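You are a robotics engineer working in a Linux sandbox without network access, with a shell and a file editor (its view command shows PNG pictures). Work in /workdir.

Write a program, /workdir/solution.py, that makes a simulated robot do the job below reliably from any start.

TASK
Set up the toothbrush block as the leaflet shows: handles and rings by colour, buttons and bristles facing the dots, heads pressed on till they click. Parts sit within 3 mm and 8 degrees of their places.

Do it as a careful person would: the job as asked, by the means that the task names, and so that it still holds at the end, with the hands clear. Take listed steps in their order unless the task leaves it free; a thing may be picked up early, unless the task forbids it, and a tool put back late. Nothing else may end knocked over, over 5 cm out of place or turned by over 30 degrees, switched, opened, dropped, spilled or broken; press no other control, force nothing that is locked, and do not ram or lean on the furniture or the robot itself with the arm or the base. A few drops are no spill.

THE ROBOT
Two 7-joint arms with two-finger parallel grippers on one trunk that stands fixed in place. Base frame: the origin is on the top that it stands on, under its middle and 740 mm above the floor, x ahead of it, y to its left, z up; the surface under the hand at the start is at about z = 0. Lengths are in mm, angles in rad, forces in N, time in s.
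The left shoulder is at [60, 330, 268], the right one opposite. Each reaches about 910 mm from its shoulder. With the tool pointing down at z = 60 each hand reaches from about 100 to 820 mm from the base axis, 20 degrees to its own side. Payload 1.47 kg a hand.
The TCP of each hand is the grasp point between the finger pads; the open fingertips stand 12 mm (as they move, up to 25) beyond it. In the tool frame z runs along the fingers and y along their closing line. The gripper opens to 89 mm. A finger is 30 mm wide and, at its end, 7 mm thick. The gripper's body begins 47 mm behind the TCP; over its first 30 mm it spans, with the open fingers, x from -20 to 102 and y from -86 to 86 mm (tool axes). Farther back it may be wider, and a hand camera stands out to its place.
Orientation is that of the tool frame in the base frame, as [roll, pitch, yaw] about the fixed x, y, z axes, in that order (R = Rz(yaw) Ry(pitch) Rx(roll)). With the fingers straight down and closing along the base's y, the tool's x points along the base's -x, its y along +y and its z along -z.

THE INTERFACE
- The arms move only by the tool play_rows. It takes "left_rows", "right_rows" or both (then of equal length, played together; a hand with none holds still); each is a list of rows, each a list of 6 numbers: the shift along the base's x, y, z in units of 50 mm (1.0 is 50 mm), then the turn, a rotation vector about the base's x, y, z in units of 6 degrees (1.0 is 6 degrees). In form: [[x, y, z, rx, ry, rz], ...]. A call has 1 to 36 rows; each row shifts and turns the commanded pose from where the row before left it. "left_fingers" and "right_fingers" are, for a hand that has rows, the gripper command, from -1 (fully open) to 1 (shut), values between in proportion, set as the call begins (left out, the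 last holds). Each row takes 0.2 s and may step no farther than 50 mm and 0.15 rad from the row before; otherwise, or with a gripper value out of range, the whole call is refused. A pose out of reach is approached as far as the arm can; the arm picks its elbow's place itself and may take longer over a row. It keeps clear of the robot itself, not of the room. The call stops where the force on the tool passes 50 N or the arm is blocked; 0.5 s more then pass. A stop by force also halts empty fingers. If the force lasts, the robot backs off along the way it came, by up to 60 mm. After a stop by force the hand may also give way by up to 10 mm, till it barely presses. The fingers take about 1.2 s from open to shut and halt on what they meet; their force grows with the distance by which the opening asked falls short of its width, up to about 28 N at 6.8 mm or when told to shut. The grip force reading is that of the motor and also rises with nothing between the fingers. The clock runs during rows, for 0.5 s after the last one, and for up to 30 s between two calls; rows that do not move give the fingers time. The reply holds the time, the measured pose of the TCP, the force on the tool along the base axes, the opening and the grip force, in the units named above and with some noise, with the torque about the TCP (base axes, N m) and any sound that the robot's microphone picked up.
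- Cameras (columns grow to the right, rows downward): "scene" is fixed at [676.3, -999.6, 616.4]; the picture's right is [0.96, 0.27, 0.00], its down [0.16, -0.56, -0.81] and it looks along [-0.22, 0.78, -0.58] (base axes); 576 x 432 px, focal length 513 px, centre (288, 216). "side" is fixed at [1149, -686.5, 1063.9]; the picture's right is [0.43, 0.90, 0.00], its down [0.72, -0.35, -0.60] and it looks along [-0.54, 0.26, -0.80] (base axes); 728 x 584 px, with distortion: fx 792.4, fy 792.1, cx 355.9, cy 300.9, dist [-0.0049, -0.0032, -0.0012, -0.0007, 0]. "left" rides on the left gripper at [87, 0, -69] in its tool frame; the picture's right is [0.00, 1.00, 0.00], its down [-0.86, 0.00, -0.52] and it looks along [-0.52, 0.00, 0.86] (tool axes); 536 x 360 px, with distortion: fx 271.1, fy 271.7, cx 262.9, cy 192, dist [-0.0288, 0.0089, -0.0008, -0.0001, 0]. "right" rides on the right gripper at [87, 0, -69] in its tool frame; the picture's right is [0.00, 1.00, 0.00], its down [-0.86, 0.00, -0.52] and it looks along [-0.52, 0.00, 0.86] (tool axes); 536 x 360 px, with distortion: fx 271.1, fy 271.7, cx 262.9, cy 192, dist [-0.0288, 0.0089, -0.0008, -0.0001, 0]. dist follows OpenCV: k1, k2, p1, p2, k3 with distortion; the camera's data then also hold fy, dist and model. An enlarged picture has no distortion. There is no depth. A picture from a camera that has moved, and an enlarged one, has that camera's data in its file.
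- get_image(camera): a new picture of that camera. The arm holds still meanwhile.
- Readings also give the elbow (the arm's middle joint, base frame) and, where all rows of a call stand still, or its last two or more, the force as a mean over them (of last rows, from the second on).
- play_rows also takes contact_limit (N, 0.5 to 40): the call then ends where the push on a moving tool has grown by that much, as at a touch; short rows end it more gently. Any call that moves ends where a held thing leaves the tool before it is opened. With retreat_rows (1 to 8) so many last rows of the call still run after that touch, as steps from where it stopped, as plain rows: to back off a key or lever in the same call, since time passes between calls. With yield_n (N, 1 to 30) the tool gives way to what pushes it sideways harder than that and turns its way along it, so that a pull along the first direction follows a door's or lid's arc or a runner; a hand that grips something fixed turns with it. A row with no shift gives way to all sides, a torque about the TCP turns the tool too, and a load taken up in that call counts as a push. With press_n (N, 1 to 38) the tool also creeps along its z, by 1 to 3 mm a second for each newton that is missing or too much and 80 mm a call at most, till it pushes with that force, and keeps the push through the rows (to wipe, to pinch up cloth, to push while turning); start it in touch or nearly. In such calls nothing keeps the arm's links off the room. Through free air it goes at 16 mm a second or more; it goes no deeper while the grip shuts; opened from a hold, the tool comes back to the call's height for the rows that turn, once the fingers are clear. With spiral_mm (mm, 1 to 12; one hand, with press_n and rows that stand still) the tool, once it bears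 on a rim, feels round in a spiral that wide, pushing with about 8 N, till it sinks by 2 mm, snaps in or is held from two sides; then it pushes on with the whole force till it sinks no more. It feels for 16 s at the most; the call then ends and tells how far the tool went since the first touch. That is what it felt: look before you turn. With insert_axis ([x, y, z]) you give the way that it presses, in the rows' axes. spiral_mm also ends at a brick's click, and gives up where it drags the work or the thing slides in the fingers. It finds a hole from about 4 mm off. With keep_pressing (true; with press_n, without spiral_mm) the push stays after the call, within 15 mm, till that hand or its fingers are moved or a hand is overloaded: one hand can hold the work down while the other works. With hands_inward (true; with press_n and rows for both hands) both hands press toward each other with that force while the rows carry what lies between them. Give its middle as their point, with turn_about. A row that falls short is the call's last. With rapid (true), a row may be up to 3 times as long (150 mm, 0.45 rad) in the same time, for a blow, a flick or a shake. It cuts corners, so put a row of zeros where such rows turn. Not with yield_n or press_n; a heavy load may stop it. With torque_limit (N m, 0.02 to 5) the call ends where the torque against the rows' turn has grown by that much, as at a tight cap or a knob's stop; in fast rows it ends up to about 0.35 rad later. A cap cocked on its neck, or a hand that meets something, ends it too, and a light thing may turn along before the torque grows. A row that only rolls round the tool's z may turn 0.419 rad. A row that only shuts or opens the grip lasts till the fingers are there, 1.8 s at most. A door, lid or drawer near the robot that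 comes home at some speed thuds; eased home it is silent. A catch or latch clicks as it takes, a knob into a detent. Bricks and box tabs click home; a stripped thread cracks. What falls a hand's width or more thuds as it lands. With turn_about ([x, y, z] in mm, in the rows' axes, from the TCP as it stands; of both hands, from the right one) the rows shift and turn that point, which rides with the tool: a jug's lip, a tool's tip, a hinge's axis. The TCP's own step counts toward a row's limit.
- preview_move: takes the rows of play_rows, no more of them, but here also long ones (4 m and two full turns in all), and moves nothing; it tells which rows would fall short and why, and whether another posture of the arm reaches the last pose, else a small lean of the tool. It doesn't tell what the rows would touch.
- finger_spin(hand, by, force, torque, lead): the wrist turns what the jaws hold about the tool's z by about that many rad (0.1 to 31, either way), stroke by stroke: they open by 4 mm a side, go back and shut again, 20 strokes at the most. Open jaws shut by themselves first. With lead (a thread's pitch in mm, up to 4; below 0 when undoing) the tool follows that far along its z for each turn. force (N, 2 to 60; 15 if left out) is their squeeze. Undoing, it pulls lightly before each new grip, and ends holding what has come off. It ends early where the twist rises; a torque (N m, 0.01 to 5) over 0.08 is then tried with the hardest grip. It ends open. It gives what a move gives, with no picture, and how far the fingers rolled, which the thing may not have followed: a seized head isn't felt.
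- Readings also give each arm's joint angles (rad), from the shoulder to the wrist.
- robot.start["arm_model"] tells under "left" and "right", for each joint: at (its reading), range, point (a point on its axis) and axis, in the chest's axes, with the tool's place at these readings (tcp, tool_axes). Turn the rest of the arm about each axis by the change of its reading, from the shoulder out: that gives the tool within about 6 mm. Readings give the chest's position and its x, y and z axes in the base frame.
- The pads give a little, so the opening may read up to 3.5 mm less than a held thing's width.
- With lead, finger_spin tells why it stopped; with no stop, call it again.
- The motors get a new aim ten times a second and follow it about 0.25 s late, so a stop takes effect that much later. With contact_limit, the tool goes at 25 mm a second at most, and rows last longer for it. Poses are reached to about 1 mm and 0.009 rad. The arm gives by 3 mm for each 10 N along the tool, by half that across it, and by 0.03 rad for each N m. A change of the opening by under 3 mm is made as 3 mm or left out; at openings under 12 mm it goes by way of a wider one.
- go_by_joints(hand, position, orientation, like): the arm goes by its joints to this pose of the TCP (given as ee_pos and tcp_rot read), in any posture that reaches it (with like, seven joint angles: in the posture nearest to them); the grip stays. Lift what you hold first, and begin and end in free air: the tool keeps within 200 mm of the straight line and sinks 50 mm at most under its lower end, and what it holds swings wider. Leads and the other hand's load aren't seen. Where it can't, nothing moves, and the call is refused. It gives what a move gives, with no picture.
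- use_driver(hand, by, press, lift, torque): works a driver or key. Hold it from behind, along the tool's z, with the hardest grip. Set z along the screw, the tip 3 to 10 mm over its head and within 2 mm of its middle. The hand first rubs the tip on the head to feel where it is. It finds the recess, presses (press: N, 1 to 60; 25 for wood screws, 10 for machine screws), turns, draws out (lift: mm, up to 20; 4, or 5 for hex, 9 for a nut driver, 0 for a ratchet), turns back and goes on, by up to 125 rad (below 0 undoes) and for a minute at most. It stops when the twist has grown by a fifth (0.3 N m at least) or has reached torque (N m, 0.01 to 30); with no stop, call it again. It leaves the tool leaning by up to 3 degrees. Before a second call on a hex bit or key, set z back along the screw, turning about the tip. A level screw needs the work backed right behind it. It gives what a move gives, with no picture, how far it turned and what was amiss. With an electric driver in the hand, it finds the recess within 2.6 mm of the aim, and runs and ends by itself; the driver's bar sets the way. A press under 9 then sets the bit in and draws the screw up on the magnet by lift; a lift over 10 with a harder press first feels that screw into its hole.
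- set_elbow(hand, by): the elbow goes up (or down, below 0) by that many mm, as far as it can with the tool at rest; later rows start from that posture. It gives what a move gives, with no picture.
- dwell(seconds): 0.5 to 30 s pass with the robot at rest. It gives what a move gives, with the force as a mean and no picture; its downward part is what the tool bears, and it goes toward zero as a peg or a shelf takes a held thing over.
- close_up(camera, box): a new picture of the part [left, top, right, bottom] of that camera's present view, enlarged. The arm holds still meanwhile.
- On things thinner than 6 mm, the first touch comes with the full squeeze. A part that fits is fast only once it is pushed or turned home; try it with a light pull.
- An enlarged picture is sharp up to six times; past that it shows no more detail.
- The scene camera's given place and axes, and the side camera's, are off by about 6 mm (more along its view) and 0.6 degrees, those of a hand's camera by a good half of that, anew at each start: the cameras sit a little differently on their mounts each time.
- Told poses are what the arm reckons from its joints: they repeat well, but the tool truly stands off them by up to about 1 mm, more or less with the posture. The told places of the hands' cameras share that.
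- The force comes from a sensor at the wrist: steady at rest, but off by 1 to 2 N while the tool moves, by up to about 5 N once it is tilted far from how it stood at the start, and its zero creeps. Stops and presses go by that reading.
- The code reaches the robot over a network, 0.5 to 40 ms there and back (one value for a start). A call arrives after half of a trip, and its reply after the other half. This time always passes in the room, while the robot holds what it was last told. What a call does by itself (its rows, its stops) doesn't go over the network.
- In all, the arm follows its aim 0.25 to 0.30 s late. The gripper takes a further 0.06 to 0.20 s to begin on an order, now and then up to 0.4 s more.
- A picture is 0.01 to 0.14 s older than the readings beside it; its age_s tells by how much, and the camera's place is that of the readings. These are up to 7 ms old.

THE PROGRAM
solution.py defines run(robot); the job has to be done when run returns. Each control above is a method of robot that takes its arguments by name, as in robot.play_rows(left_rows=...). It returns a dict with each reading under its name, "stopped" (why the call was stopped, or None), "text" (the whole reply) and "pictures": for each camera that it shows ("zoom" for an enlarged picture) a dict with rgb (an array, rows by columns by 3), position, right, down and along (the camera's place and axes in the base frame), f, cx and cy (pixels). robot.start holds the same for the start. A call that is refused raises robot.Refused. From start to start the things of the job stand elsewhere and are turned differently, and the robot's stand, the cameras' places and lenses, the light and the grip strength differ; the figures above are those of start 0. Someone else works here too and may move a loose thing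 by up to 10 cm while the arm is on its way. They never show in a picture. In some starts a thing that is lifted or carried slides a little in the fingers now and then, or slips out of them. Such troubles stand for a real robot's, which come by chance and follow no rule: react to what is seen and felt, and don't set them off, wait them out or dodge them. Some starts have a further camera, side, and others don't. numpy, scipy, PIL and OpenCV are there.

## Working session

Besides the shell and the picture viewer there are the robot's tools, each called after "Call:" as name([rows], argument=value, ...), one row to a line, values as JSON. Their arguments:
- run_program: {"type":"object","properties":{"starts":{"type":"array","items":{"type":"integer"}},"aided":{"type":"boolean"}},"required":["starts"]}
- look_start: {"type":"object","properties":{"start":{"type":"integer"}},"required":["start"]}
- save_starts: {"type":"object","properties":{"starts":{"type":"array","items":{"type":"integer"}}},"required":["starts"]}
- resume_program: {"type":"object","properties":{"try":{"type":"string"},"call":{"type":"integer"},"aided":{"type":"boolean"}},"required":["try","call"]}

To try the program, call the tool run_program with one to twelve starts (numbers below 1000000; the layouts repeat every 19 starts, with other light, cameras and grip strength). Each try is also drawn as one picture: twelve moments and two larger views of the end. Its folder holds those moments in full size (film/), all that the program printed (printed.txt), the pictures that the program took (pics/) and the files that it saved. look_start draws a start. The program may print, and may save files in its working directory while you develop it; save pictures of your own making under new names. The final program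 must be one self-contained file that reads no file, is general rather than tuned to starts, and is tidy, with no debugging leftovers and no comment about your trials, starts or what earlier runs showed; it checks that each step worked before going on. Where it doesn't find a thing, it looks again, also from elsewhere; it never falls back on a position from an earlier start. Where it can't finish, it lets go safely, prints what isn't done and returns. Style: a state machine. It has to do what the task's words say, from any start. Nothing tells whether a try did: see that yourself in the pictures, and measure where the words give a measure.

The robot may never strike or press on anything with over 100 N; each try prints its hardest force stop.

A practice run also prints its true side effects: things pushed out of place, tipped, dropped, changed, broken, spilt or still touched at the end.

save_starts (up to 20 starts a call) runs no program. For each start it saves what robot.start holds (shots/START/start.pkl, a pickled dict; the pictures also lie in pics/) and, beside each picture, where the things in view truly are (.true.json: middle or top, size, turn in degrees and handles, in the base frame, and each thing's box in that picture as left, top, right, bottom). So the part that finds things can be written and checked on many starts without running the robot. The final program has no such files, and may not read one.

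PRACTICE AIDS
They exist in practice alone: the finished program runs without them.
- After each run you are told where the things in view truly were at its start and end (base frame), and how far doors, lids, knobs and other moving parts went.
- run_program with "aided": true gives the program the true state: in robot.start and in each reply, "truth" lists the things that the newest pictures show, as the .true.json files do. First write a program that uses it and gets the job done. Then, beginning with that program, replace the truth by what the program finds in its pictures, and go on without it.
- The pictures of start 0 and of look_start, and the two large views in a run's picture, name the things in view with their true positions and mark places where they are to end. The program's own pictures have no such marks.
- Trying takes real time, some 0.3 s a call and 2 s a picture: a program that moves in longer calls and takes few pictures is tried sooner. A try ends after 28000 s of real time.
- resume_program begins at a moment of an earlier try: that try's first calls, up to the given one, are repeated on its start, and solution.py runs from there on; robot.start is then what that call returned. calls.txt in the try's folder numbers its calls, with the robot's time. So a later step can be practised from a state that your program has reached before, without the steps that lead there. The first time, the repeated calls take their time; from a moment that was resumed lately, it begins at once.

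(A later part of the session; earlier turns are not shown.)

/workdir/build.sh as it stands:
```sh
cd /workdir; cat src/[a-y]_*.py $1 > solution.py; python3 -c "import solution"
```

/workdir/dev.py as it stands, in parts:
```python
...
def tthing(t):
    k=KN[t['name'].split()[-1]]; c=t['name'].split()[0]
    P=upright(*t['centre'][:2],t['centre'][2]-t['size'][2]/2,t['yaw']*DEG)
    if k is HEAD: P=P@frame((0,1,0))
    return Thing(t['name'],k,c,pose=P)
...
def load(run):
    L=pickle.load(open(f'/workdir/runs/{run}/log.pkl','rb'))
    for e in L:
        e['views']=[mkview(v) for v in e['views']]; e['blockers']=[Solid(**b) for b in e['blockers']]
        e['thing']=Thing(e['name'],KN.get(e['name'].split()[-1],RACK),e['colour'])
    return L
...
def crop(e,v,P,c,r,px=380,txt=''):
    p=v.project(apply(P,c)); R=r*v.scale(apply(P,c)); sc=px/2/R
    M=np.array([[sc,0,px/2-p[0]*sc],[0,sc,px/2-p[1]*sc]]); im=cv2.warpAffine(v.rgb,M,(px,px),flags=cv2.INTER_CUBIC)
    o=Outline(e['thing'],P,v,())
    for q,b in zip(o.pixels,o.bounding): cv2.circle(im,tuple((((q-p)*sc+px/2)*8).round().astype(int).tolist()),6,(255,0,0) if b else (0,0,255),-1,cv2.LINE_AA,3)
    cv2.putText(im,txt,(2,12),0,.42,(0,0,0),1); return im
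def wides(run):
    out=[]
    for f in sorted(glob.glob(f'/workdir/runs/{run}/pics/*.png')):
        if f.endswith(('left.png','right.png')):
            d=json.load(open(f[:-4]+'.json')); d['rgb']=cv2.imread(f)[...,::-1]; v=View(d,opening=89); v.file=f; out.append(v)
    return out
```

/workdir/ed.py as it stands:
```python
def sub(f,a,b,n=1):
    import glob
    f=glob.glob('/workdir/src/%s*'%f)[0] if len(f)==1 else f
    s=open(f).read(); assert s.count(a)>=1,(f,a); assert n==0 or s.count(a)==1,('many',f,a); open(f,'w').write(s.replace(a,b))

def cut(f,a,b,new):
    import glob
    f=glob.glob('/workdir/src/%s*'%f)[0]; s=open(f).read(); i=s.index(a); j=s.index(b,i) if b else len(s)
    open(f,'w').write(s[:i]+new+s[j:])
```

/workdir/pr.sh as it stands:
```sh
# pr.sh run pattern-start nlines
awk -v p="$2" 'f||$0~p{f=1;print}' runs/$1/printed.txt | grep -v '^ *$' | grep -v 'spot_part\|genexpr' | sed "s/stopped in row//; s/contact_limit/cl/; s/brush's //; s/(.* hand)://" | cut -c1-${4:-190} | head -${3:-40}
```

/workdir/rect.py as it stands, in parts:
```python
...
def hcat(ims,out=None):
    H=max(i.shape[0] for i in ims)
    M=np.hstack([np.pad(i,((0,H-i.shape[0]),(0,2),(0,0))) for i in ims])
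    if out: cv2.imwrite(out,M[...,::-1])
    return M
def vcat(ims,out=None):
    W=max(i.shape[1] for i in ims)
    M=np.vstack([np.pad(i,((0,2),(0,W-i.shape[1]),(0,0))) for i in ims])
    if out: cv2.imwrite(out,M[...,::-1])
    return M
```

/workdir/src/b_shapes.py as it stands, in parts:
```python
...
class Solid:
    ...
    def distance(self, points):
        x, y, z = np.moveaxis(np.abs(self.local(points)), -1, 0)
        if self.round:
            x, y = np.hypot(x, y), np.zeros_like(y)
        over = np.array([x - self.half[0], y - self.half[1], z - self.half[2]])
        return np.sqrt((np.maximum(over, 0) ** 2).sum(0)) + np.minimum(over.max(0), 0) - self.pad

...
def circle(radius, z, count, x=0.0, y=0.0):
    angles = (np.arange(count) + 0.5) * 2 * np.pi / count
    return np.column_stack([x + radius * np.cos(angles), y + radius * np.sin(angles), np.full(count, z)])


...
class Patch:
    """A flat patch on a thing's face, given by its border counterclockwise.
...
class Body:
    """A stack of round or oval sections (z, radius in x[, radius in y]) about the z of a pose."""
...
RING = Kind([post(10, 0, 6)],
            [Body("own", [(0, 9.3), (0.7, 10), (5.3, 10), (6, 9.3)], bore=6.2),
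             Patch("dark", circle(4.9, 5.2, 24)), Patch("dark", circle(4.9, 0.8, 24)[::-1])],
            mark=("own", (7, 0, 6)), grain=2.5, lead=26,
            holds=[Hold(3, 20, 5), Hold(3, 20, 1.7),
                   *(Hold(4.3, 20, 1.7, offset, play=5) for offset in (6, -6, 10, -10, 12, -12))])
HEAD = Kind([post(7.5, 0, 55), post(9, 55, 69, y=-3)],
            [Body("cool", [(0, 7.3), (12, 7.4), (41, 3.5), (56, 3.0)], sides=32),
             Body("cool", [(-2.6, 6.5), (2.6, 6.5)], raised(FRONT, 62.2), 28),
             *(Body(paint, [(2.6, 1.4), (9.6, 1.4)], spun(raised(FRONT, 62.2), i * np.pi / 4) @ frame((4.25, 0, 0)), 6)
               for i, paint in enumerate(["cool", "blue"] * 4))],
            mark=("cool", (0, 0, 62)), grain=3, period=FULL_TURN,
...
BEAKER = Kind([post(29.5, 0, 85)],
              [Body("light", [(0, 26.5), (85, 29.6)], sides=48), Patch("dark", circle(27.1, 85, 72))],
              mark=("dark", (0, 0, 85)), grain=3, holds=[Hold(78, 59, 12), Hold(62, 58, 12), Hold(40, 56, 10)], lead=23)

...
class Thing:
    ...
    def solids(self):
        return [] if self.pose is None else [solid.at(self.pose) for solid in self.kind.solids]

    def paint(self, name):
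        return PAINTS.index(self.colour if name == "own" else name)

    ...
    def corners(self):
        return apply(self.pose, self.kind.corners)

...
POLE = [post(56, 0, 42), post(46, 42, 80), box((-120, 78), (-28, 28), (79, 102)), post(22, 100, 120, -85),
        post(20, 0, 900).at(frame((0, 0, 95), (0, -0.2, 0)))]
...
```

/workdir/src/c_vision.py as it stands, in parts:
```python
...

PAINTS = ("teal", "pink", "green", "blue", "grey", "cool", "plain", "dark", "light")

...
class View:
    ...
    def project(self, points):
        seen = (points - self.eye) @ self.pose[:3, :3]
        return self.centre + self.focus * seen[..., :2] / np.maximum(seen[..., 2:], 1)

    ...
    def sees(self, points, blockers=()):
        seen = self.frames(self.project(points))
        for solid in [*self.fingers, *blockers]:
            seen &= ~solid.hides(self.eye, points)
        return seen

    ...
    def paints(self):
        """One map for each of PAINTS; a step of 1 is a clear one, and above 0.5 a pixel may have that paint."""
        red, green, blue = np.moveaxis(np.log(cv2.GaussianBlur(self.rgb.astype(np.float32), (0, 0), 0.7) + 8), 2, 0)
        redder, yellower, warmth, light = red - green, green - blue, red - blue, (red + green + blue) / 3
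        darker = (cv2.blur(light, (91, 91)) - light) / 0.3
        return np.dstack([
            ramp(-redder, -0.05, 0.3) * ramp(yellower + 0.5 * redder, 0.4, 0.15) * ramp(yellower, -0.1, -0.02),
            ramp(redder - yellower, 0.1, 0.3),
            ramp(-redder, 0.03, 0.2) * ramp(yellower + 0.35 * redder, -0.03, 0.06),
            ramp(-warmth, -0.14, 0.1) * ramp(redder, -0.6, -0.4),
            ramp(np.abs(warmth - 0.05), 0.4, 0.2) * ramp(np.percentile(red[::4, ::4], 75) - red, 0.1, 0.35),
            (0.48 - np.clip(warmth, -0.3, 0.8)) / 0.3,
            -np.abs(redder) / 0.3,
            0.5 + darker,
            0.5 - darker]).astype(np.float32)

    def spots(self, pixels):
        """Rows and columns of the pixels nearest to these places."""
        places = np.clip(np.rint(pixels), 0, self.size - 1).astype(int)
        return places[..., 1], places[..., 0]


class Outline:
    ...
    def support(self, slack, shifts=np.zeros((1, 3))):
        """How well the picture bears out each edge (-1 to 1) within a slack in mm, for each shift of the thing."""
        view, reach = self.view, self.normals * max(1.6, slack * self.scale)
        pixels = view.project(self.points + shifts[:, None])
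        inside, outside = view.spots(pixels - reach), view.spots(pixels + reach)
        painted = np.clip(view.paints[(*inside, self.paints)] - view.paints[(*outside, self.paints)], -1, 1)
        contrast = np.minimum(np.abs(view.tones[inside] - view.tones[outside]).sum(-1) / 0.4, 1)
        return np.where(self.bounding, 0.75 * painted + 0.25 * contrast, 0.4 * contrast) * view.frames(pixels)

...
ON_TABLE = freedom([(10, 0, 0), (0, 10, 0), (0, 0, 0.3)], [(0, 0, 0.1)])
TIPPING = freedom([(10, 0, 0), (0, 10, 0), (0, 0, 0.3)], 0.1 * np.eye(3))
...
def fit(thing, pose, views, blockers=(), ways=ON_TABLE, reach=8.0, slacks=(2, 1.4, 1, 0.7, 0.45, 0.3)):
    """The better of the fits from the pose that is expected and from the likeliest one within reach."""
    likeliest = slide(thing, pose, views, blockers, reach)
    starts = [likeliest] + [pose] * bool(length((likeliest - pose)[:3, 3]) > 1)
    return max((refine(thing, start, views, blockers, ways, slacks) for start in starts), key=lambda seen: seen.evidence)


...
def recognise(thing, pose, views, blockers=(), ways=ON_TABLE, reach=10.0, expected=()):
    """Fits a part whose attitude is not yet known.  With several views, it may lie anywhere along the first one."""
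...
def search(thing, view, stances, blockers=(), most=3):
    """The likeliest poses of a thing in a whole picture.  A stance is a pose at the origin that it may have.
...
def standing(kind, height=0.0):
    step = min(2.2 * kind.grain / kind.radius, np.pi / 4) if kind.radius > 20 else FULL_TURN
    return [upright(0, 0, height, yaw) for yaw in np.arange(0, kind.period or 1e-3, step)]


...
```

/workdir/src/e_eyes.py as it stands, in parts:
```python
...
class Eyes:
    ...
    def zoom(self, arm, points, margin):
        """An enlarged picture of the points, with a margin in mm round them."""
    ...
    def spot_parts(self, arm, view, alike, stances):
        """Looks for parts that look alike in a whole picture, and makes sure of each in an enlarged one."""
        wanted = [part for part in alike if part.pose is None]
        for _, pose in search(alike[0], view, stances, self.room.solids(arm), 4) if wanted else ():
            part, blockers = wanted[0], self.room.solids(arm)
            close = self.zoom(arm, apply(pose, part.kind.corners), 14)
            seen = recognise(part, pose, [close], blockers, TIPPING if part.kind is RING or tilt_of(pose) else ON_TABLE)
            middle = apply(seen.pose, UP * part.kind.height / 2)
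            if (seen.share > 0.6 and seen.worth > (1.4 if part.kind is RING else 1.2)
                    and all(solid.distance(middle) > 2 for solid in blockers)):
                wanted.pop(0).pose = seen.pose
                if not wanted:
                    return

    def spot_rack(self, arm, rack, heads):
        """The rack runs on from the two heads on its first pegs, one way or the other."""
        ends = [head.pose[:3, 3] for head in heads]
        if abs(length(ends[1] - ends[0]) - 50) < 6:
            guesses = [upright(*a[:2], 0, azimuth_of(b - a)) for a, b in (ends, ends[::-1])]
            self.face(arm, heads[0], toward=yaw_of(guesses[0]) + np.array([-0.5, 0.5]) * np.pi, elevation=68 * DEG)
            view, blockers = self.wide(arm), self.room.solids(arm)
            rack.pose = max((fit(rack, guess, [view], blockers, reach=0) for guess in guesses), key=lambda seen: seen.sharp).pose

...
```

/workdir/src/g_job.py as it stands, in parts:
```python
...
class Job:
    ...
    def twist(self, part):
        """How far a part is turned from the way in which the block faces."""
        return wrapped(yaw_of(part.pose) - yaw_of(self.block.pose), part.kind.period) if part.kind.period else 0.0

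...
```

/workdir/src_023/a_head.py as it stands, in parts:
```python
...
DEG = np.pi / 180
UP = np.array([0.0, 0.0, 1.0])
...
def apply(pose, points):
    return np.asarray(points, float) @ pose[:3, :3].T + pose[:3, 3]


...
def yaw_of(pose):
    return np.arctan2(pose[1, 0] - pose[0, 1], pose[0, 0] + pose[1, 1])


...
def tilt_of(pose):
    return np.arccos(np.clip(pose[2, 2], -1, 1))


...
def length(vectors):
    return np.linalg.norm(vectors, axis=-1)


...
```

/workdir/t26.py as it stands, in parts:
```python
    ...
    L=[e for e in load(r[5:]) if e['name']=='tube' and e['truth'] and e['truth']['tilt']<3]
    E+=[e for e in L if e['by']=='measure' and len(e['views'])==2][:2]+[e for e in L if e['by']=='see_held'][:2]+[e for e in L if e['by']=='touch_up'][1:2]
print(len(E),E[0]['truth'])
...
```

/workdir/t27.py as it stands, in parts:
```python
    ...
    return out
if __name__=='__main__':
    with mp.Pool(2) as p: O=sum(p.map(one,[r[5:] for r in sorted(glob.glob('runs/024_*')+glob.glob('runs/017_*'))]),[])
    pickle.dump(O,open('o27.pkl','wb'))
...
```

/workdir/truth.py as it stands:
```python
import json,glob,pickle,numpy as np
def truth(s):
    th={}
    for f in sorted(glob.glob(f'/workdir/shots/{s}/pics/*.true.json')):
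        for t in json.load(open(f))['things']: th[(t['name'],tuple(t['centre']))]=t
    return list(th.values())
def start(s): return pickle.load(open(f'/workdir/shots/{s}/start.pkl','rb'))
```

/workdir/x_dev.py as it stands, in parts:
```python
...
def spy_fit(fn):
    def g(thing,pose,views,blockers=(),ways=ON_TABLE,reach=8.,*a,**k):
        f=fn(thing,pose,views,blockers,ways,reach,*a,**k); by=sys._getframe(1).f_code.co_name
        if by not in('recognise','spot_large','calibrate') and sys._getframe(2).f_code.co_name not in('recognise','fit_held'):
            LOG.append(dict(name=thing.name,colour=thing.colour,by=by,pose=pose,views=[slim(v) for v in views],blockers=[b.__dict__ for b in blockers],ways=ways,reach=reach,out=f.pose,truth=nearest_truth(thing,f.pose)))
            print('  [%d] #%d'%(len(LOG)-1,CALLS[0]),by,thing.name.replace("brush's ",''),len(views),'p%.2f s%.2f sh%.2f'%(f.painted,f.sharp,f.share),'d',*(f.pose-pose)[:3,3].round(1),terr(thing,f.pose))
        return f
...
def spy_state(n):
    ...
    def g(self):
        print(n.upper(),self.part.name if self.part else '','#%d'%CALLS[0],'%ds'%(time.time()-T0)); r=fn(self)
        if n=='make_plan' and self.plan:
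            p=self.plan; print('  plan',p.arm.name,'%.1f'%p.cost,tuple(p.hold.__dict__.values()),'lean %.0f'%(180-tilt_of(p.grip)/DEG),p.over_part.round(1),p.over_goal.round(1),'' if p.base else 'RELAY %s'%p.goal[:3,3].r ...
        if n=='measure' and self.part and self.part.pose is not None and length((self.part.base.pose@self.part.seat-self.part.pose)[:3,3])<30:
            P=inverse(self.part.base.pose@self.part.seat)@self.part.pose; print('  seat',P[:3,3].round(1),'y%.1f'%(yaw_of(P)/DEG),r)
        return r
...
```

```bash
cd /workdir && for r in runs/024_*; do echo $r $(grep -c spot_parts $r/printed.txt); done | tr '\n' ' '; grep -H spot_parts runs/024_*/printed.txt | python3 -c "
import sys,re,numpy as np
for l in sys.stdin:
    m=re.search(r'(\w+) 1 p(\S+) s(\S+) sh(\S+) d .* err (\S+) (\S+) (\S+)',l)
    if m and (np.hypot(float(m[5]),float(m[6]))<15)!=(float(m[2])+float(m[3])>1.2): print(l[9:].replace('/printed.txt','')[:150].strip())
"; grep spot_parts runs/024_start8/printed.txt | awk '{print $1,$2,$4,$5,$6,$7,$8,$9}' | sed -n '8,14p;50,60p'; sh pr.sh 024_start7 "MAKE_PLAN tube #881" 140 | grep -v 'confirm\|REVIEW\|RECOVER' | cut -c1-150 | head -26
```

```text
runs/024_start13 20 runs/024_start14 19 runs/024_start15 19 runs/024_start16 13 runs/024_start17 18 runs/024_start18 15 runs/024_start6 18 runs/024_start7 171 runs/024_start8 56 start13:  [7] #26 spot_parts teal head 1 p0.87 s0.70 sh0.18 d 2.3 -3.5 0.0 err -589.2 416.6 0.3 y48.8 t0.0/0
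start13:  [8] #27 spot_parts teal head 1 p0.55 s0.60 sh1.00 d 2.8 -0.5 0.0 err -1.2 -0.4 0.3 y-15.6 t0.0/0
start14:  [9] #28 spot_parts pink head 1 p0.82 s0.73 sh0.36 d 5.2 -2.5 -0.0 err -616.8 418.2 0.3 y3.4 t0.0/0
start14:  [13] #34 spot_parts pink head 1 p0.42 s0.21 sh1.00 d -5.2 0.8 -0.0 err -10.3 -1.9 0.3 y-177.8 t0.0/0
start14:  [17] #41 spot_parts pink head 1 p1.00 s0.72 sh0.13 d -1.1 -5.0 0.0 err -192.1 370.0 0.3 y75.5 t0.0/0
start15:  [15] #39 spot_parts pink cover 1 p0.96 s0.69 sh0.25 d 10.8 3.8 0.0 err 222.8 109.8 0.0 y-0.0 t0.0/0
start16:  [39] #119 spot_parts pink handle 1 p0.74 s0.48 sh1.00 d 3.9 2.9 -0.6 err -65.9 -11.4 -65.5 y-17.3 t89.5/0
start18:  [11] #33 spot_parts tube 1 p0.63 s0.49 sh1.00 d -11.0 3.3 0.1 err 5.6 -5.7 0.0 y-10.6 t2.9/0
start7:  [263] #985 spot_parts tube 1 p0.64 s0.71 sh0.28 d 1.2 1.0 -0.7 err -3.6 -75.6 -67.0 y49.9 t89.4/29
start7:  [265] #987 spot_parts tube 1 p0.59 s0.69 sh0.39 d -9.7 -12.7 3.4 err 41.1 -181.4 -67.0 y-70.6 t93.0/29
start7:  [267] #989 spot_parts tube 1 p0.65 s0.65 sh0.51 d 3.0 10.4 -1.7 err -7.4 -51.8 -57.0 y39.9 t88.5/29
start7:  [279] #1005 spot_parts tube 1 p0.66 s0.58 sh0.62 d 0.9 3.6 -1.8 err -15.2 56.9 -57.0 y-8.4 t88.4/29
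start7:  [303] #1075 spot_parts tube 1 p0.64 s0.71 sh0.28 d 0.7 1.1 -1.0 err -4.0 -75.6 -67.0 y49.5 t89.2/29
start7:  [307] #1079 spot_parts tube 1 p0.64 s0.62 sh0.52 d -0.8 4.6 1.1 err -5.8 -56.1 -57.0 y39.7 t90.9/29
start7:  [319] #1095 spot_parts tube 1 p0.63 s0.68 sh0.74 d 1.7 0.5 -0.5 err -14.3 57.7 -57.0 y63.0 t89.6/29
start7:  [342] #1166 spot_parts tube 1 p0.55 s0.67 sh0.43 d -1.7 0.1 -0.0 err -4.0 -77.3 -67.0 y-14.6 t90.0/29
start7:  [345] #1169 spot_parts tube 1 p0.67 s0.69 sh0.38 d 2.7 -1.3 1.6 err 38.9 -174.6 -67.0 y35.6 t91.4/29
start7:  [346] #1170 spot_parts tube 1 p0.64 s0.62 sh0.57 d 4.6 -5.8 1.1 err -1.3 -67.0 -57.0 y-4.9 t90.9/29
start7:  [352] #1176 spot_parts tube 1 p0.64 s0.58 sh0.39 d -10.6 -9.4 2.0 err 30.5 -122.7 -37.0 y22.4 t91.8/29
start7:  [359] #1187 spot_parts tube 1 p0.68 s0.64 sh0.62 d 1.9 2.7 -0.6 err -13.8 59.9 -57.0 y-2.2 t89.5/29
start7:  [382] #1251 spot_parts tube 1 p0.61 s0.67 sh0.31 d 1.7 0.0 -0.1 err -3.4 -76.8 -67.0 y48.7 t89.9/29
start7:  [384] #1253 spot_parts tube 1 p0.62 s0.70 sh0.35 d -9.6 -14.5 3.0 err 40.9 -183.2 -67.0 y30.4 t92.7/29
start7:  [386] #1255 spot_parts tube 1 p0.65 s0.60 sh0.55 d 2.4 -3.8 -0.4 err -2.3 -64.4 -57.0 y2.4 t89.7/29
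start7:  [395] #1268 spot_parts tube 1 p0.70 s0.53 sh0.61 d 4.1 -5.7 0.7 err 3.8 175.5 -67.0 y-26.3 t90.7/29
start7:  [415] #1310 spot_parts tube 1 p0.87 s0.53 sh0.14 d 0.7 -0.4 -0.9 err 43.7 -122.3 -57.0 y-15.2 t89.2/29
start7:  [417] #1312 spot_parts tube 1 p0.66 s0.63 sh0.34 d -1.4 3.2 -2.5 err 8.7 -35.5 -37.0 y69.1 t87.8/29
start7:  [418] #1313 spot_parts tube 1 p0.54 s0.66 sh0.34 d -3.5 3.8 -0.3 err 42.3 -69.7 -37.0 y81.1 t89.8/29
start7:  [420] #1317 spot_parts tube 1 p0.56 s0.67 sh0.43 d -0.2 6.7 0.7 err -6.6 -70.8 -67.0 y-12.9 t90.7/29
start7:  [424] #1321 spot_parts tube 1 p0.62 s0.63 sh0.58 d 4.0 -4.9 -0.2 err -2.6 -66.5 -57.0 y-14.3 t89.8/29
start7:  [427] #1324 spot_parts tube 1 p0.61 s0.63 sh0.48 d -9.4 -10.5 2.1 err 18.4 -133.2 -57.0 y-81.7 t91.8/29
start7:  [433] #1336 spot_parts tube 1 p0.57 s0.66 sh0.41 d -1.5 -2.0 -1.2 err 30.7 35.0 -67.0 y9.4 t88.9/29
start7:  [437] #1340 spot_parts tube 1 p0.66 s0.65 sh0.60 d -1.0 -1.6 0.9 err 23.9 26.3 -57.0 y-7.6 t90.8/29
start7:  [460] #1404 spot_parts tube 1 p0.60 s0.69 sh0.32 d 1.5 1.2 0.6 err -3.9 -75.8 -67.0 y48.9 t90.5/29
start7:  [462] #1406 spot_parts tube 1 p0.64 s0.71 sh0.36 d -11.0 -10.1 3.9 err 40.0 -178.6 -67.0 y36.9 t93.4/29
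start7:  [463] #1407 spot_parts tube 1 p0.57 s0.67 sh0.40 d -14.6 -6.8 -0.1 err -8.2 -66.5 -67.0 y-6.8 t89.9/29
start7:  [464] #1408 spot_parts tube 1 p0.65 s0.59 sh0.58 d -3.7 8.6 -0.7 err -8.4 -52.0 -57.0 y-3.5 t89.4/29
start7:  [477] #1425 spot_parts tube 1 p0.64 s0.66 sh0.64 d 1.3 1.6 0.3 err -15.9 55.1 -57.0 y-8.5 t90.3/29
start8:  [0] #19 spot_parts teal handle 1 p0.67 s0.45 sh0.72 d -15.4 -3.7 -0.0 err 5.6 1.3 -0.0 y52.4 t0.0/0
start8:  [4] #23 spot_parts teal ring 1 p0.60 s0.35 sh0.82 d 3.1 4.3 0.2 err -8.9 6.2 -0.0 y-0.0 t21.8/0
[7] #26 pink cover 1 p0.97 s0.82 sh1.00
[8] #27 tube 1 p0.56 s0.49 sh0.93 d
[9] #28 tube 1 p0.50 s0.36 sh1.00 d
[10] #29 tube 1 p0.30 s0.18 sh0.58 d
[11] #30 tube 1 p0.31 s0.17 sh1.00 d
[12] #31 teal head 1 p0.70 s0.69 sh1.00
[13] #32 pink head 1 p0.66 s0.83 sh1.00
[49] #87 beaker 1 p0.32 s0.22 sh1.00 d
[50] #88 beaker 1 p0.35 s0.12 sh0.80 d
[51] #89 beaker 1 p0.55 s0.37 sh0.73 d
[52] #90 beaker 1 p0.30 s0.13 sh1.00 d
[53] #91 beaker 1 p0.53 s0.49 sh0.93 d
[54] #92 beaker 1 p0.39 s0.23 sh0.76 d
[55] #96 beaker 1 p0.95 s0.84 sh1.00 d
MAKE_PLAN tube #881 1615s
  plan left 10.3 (62, 36, 6, -8, 1.5707963267948966, 9) lean 35 [-0.6 -0.4  0.   2.4  0.3  1.7  0.5] [-0.6 -0.5  0.   2.4  0.4  1.7  0.6] 
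PICK tube #881 1619s
  [228] #885 touch_up tube 1 p0.68 s0.82 sh0.66 d -0.4 -1.1 0.0 err 0.4 -0.1 0.0 y1.1 t0.0/0
  [229] #887 touch_up tube 1 p0.71 s0.66 sh0.84 d -0.8 -0.9 0.0 err -0.4 -1.1 0.0 y1.1 t0.0/0
    #889 move {'cl': 5} [290.8, 375.8, 153.0] F [0.3, 0.4, -0.8] w 44.8  9  TOUCH 
PICK: the left hand did not get to its goal  the force on the tool changed by as much as was asked; the commanded pose now lies on the row's line, as 
SURVEY tube #928 1674s
MEASURE tube #928 1674s
  [244] #932 measure tube 1 p0.43 s0.35 sh0.86 d -2.4 6.7 0.0 err -30.0 0.5 -10.0 y16.7 t1.2/29
MEASURE: the tube is not where it was expected
SURVEY tube #955 1703s
MEASURE tube #1005 1790s
  [280] #1009 measure tube 1 p0.15 s0.06 sh0.78 d -7.6 -11.8 -3.4 err -21.0 44.4 -57.0 y-10.1 t85.4/29
MEASURE: the tube is not where it was expected
SURVEY tube #1043 1833s
MEASURE tube #1095 1943s
  [320] #1099 measure tube 1 p0.15 s0.06 sh0.84 d 8.8 -3.3 -0.5 err -5.3 54.3 -57.0 y26.9 t89.1/29
MEASURE: the tube is not where it was expected
SURVEY tube #1136 1992s
MEASURE tube #1187 2105s
  [360] #1191 measure tube 1 p0.17 s0.09 sh0.83 d -7.8 -16.2 -2.9 err -20.1 43.2 -57.0 y58.9 t86.9/29
MEASURE: the tube is not where it was expected
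SURVEY tube #1219 2144s
MEASURE tube #1268 2251s
  [396] #1271 measure tube 1 p0.08 s0.01 sh1.00 d -9.7 -2.9 0.4 err -5.5 172.5 -67.0 y73.1 t91.0/29
```

```bash
cd /workdir && cat > t28.py <<'E'
from dev import *
run=sys.argv[1]; n=int(run.split('start')[1])%19
t=[t for t in truth(n)+truth(n+19) if t['name'].endswith(sys.argv[2])][0]; th=tthing(t); ims=[]
for v in wides(run):
    if v.sees(th.corners()).mean()<.7: continue
    r=search(th,v,standing(th.kind),(),4)
    mk=v.paints[(*v.spots(v.project(apply(th.pose,th.kind.mark[1]))),th.paint(th.kind.mark[0]))]
    print(v.file[-14:],'mark %.2f'%mk,[(round(s,2),round(length((p-th.pose)[:3,3]))) for s,p in r])
    ims.append(crop(dict(thing=th),v,th.pose,(0,0,45),90,200,v.file[-14:]))
vcat([hcat(ims[i:i+5]) for i in range(0,len(ims),5)],'pics/m.png')
E
python3 t28.py 024_start8 beaker | sed 's/np.float64//g'
```

```text
/000_right.png mark 2.89 [((0.68), 2), ((0.27), 300), ((0.24), 154), ((0.22), 362)]
/006_right.png mark 3.08 [((0.61), 2), ((0.25), 160), ((0.25), 302), ((0.22), 125)]
/021_right.png mark 4.36 [((0.3), 250), ((0.23), 213)]
/040_right.png mark 4.91 [((0.32), 250)]
/053_right.png mark -0.13 [((0.29), 43), ((0.28), 116)]
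/075_right.png mark -0.11 [((0.29), 203), ((0.24), 71), ((0.24), 248), ((0.23), 226)]
/115_right.png mark 3.12 [((0.65), 1)]
/119_right.png mark 2.51 [((0.33), 4)]
```

View /workdir/pics/m.png

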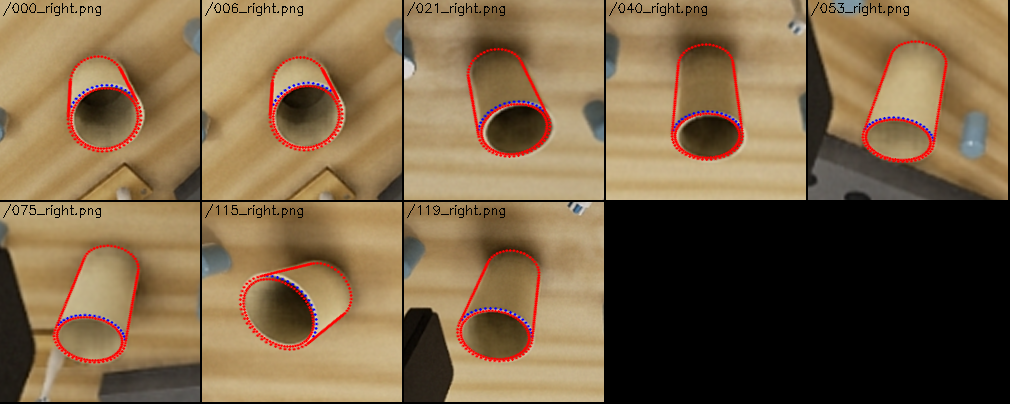

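```bash
cd /workdir && python3 - <<'E'
from ed import *
sub('c','"dark", "light")','"dark", "light", "any")')
sub('c','''            0.5 - darker]).astype''','''            0.5 - darker,
            light / 0.3]).astype''')
sub('c','''        contrast = np.minimum(np.abs(view.tones''','''        painted = np.where(self.paints == PAINTS.index("any"), np.abs(painted), painted)
        contrast = np.minimum(np.abs(view.tones''')
E
cat > t29.py <<'E'
from dev import *
import multiprocessing as mp
def kinds():
    B=lambda p:Body(p,[(0,26.5),(85,29.6)],sides=48); P=Patch('dark',circle(27.1,85,72))
    return {'old':replace(BEAKER,pieces=[B('light'),P],mark=('dark',(0,0,85))),'any':replace(BEAKER,pieces=[B('any'),P],mark=('any',(0,0,85))),'anydark':replace(BEAKER,pieces=[B('any'),P],mark=('dark',(0,0,85)))}
def one(run):
    n=int(run.split('start')[1])%19; T=max(truth(n),truth(n+19),key=len)
    t=[t for t in T if t['name'].endswith('beaker')][0]; out=[]
    bl=POLE+[s for u in T if u['name'].endswith('block') for s in tthing(u).solids()]
    W=wides(run)[2:]; L=[e for e in load(run) if e['name']=='beaker' and e['truth']]
    for k,K in kinds().items():
        th=replace(tthing(t),kind=K)
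        for v in W[:7]:
            if v.sees(th.corners()).mean()<.9: continue
            t0=time.time(); r=search(th,v,standing(K),bl,4); d=[length((p-th.pose)[:3,3])<14 for s,p in r]
            out.append((k,'rank',d.index(True) if any(d) else 9)); out.append((k,'time',time.time()-t0))
        for e in L:
            if e['by']=='see_held': continue
            f=fit(th,e['out'],e['views'],e['blockers'],e['ways'],0); good=length(apply(f.pose,(0,0,42))-e['truth']['centre'])<12
            if f.share>.6: out.append((k,e['by']+str(good),f.worth))
    return out
if __name__=='__main__':
    with mp.Pool(2) as p: O=sum(p.map(one,[r[5:] for r in sorted(glob.glob('runs/024_*')+glob.glob('runs/017_*'))]),[])
    for k in sorted({o[1::-1] for o in O}):
        v=np.array([o[2] for o in O if o[1::-1]==k]); print(k,len(v),np.bincount(v) if k[0]=='rank' else np.percentile(v,[0,10,50,90,100]).round(2))
E
python3 t29.py
```

```text
('<genexpr>False', 'any') 11 [0.88 0.88 0.97 1.   1.01]
('<genexpr>False', 'anydark') 11 [0.88 0.88 0.97 1.   1.01]
('<genexpr>False', 'old') 11 [0.79 0.81 0.86 0.94 0.96]
('<genexpr>True', 'any') 43 [0.93 1.01 1.25 1.7  1.76]
('<genexpr>True', 'anydark') 43 [0.93 1.01 1.25 1.7  1.76]
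('<genexpr>True', 'old') 43 [0.88 0.97 1.21 1.64 1.71]
('confirmTrue', 'any') 62 [1.48 1.68 1.82 1.9  1.97]
('confirmTrue', 'anydark') 62 [1.48 1.68 1.82 1.9  1.97]
('confirmTrue', 'old') 62 [1.42 1.56 1.83 1.9  1.97]
('measureTrue', 'any') 44 [1.63 1.7  1.83 1.98 2.  ]
('measureTrue', 'anydark') 44 [1.63 1.7  1.83 1.98 2.  ]
('measureTrue', 'old') 44 [1.56 1.66 1.84 1.97 2.  ]
('rank', 'any') 36 [34  1  0  0  0  0  0  0  0  1]
('rank', 'anydark') 36 [32  1  0  0  0  0  0  0  0  3]
('rank', 'old') 36 [30  0  0  0  0  0  0  0  0  6]
('spot_partsFalse', 'any') 36 [0.29 0.47 0.62 0.98 1.07]
('spot_partsFalse', 'anydark') 36 [0.29 0.47 0.62 0.98 1.07]
('spot_partsFalse', 'old') 37 [0.22 0.35 0.53 0.92 1.01]
('spot_partsTrue', 'any') 15 [1.46 1.49 1.72 1.84 1.85]
('spot_partsTrue', 'anydark') 15 [1.46 1.49 1.72 1.84 1.85]
('spot_partsTrue', 'old') 15 [1.33 1.43 1.71 1.84 1.85]
('time', 'any') 36 [0.38 0.53 1.12 1.33 1.43]
('time', 'anydark') 36 [0.2  0.27 0.47 0.6  0.67]
('time', 'old') 36 [0.25 0.3  0.53 0.66 0.71]
('touch_upTrue', 'any') 22 [1.27 1.52 1.73 1.84 1.89]
('touch_upTrue', 'anydark') 22 [1.27 1.52 1.73 1.84 1.89]
('touch_upTrue', 'old') 22 [1.14 1.39 1.74 1.86 1.89]
```

```bash
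cd /workdir && python3 - <<'E'
from ed import *
sub('b','Body("light", [(0, 26.5)','Body("any", [(0, 26.5)')
sub('b','mark=("dark", (0, 0, 85))','mark=("any", (0, 0, 85))')
cut('e','        wanted = [part for part in alike','    def spot_rack','''        wanted = [part for part in alike if part.pose is None]
        kind, blockers, fits = alike[0].kind, self.room.solids(arm), []
        for _, pose in search(alike[0], view, stances, blockers, 4) if wanted else ():
            lying = kind is RING or tilt_of(pose) > 0
            close = self.zoom(arm, apply(pose, kind.corners), 14)
            seen = recognise(alike[0], pose, [close], blockers, TIPPING if lying else ON_TABLE)
            if seen.share > 0.6 and seen.worth > (1.38 if lying else 1.2):
                fits.append(seen)
            if sum(seen.worth > 1.55 for seen in fits) == len(wanted):
                break
        for seen in sorted(fits, key=lambda seen: -seen.worth):
            middle = apply(seen.pose, UP * kind.height / 2)
            if wanted and all(solid.distance(middle) > 2 for solid in self.room.solids(arm)):
                wanted.pop(0).pose = seen.pose

''')
sub('x_dev.py',"if by not in('recognise','spot_large','calibrate')","if by not in('recognise','spot_large','calibrate','find_button')")
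sub('x_dev.py',"print('  seat',P[:3,3].round(1),'y%.1f'%(yaw_of(P)/DEG),r)","print('  seat',P[:3,3].round(1),('y%.1f'%(self.twist(self.part)/DEG))*bool(self.part.kind.period)+('/%.1f'%(self.twist(self.part.base)/DEG))*(self.part.kind is HEAD),r)")
E
cat > ok.py <<'E'
# judge runs from the truth at their end (kept in each run's folder by hand: reads film json if present)
import glob,sys,os
print(os.listdir(glob.glob('runs/'+sys.argv[1])[0]), os.listdir(glob.glob('runs/'+sys.argv[1])[0]+'/film'))
E
python3 ok.py 024_start6; sh build.sh x_dev.py
```

```text
['film', 'calls.txt', 'solution.py', 'printed.txt', 'pics', 'log.pkl', 'film.png'] ['03_128s.png', '08_474s.png', '04_159s.png', '07_377s.png', '00_0s.png', '02_92s.png', '01_50s.png', '05_206s.png', '09_592s.png', '10_815s.png', '11_941s.png', '06_294s.png']
```

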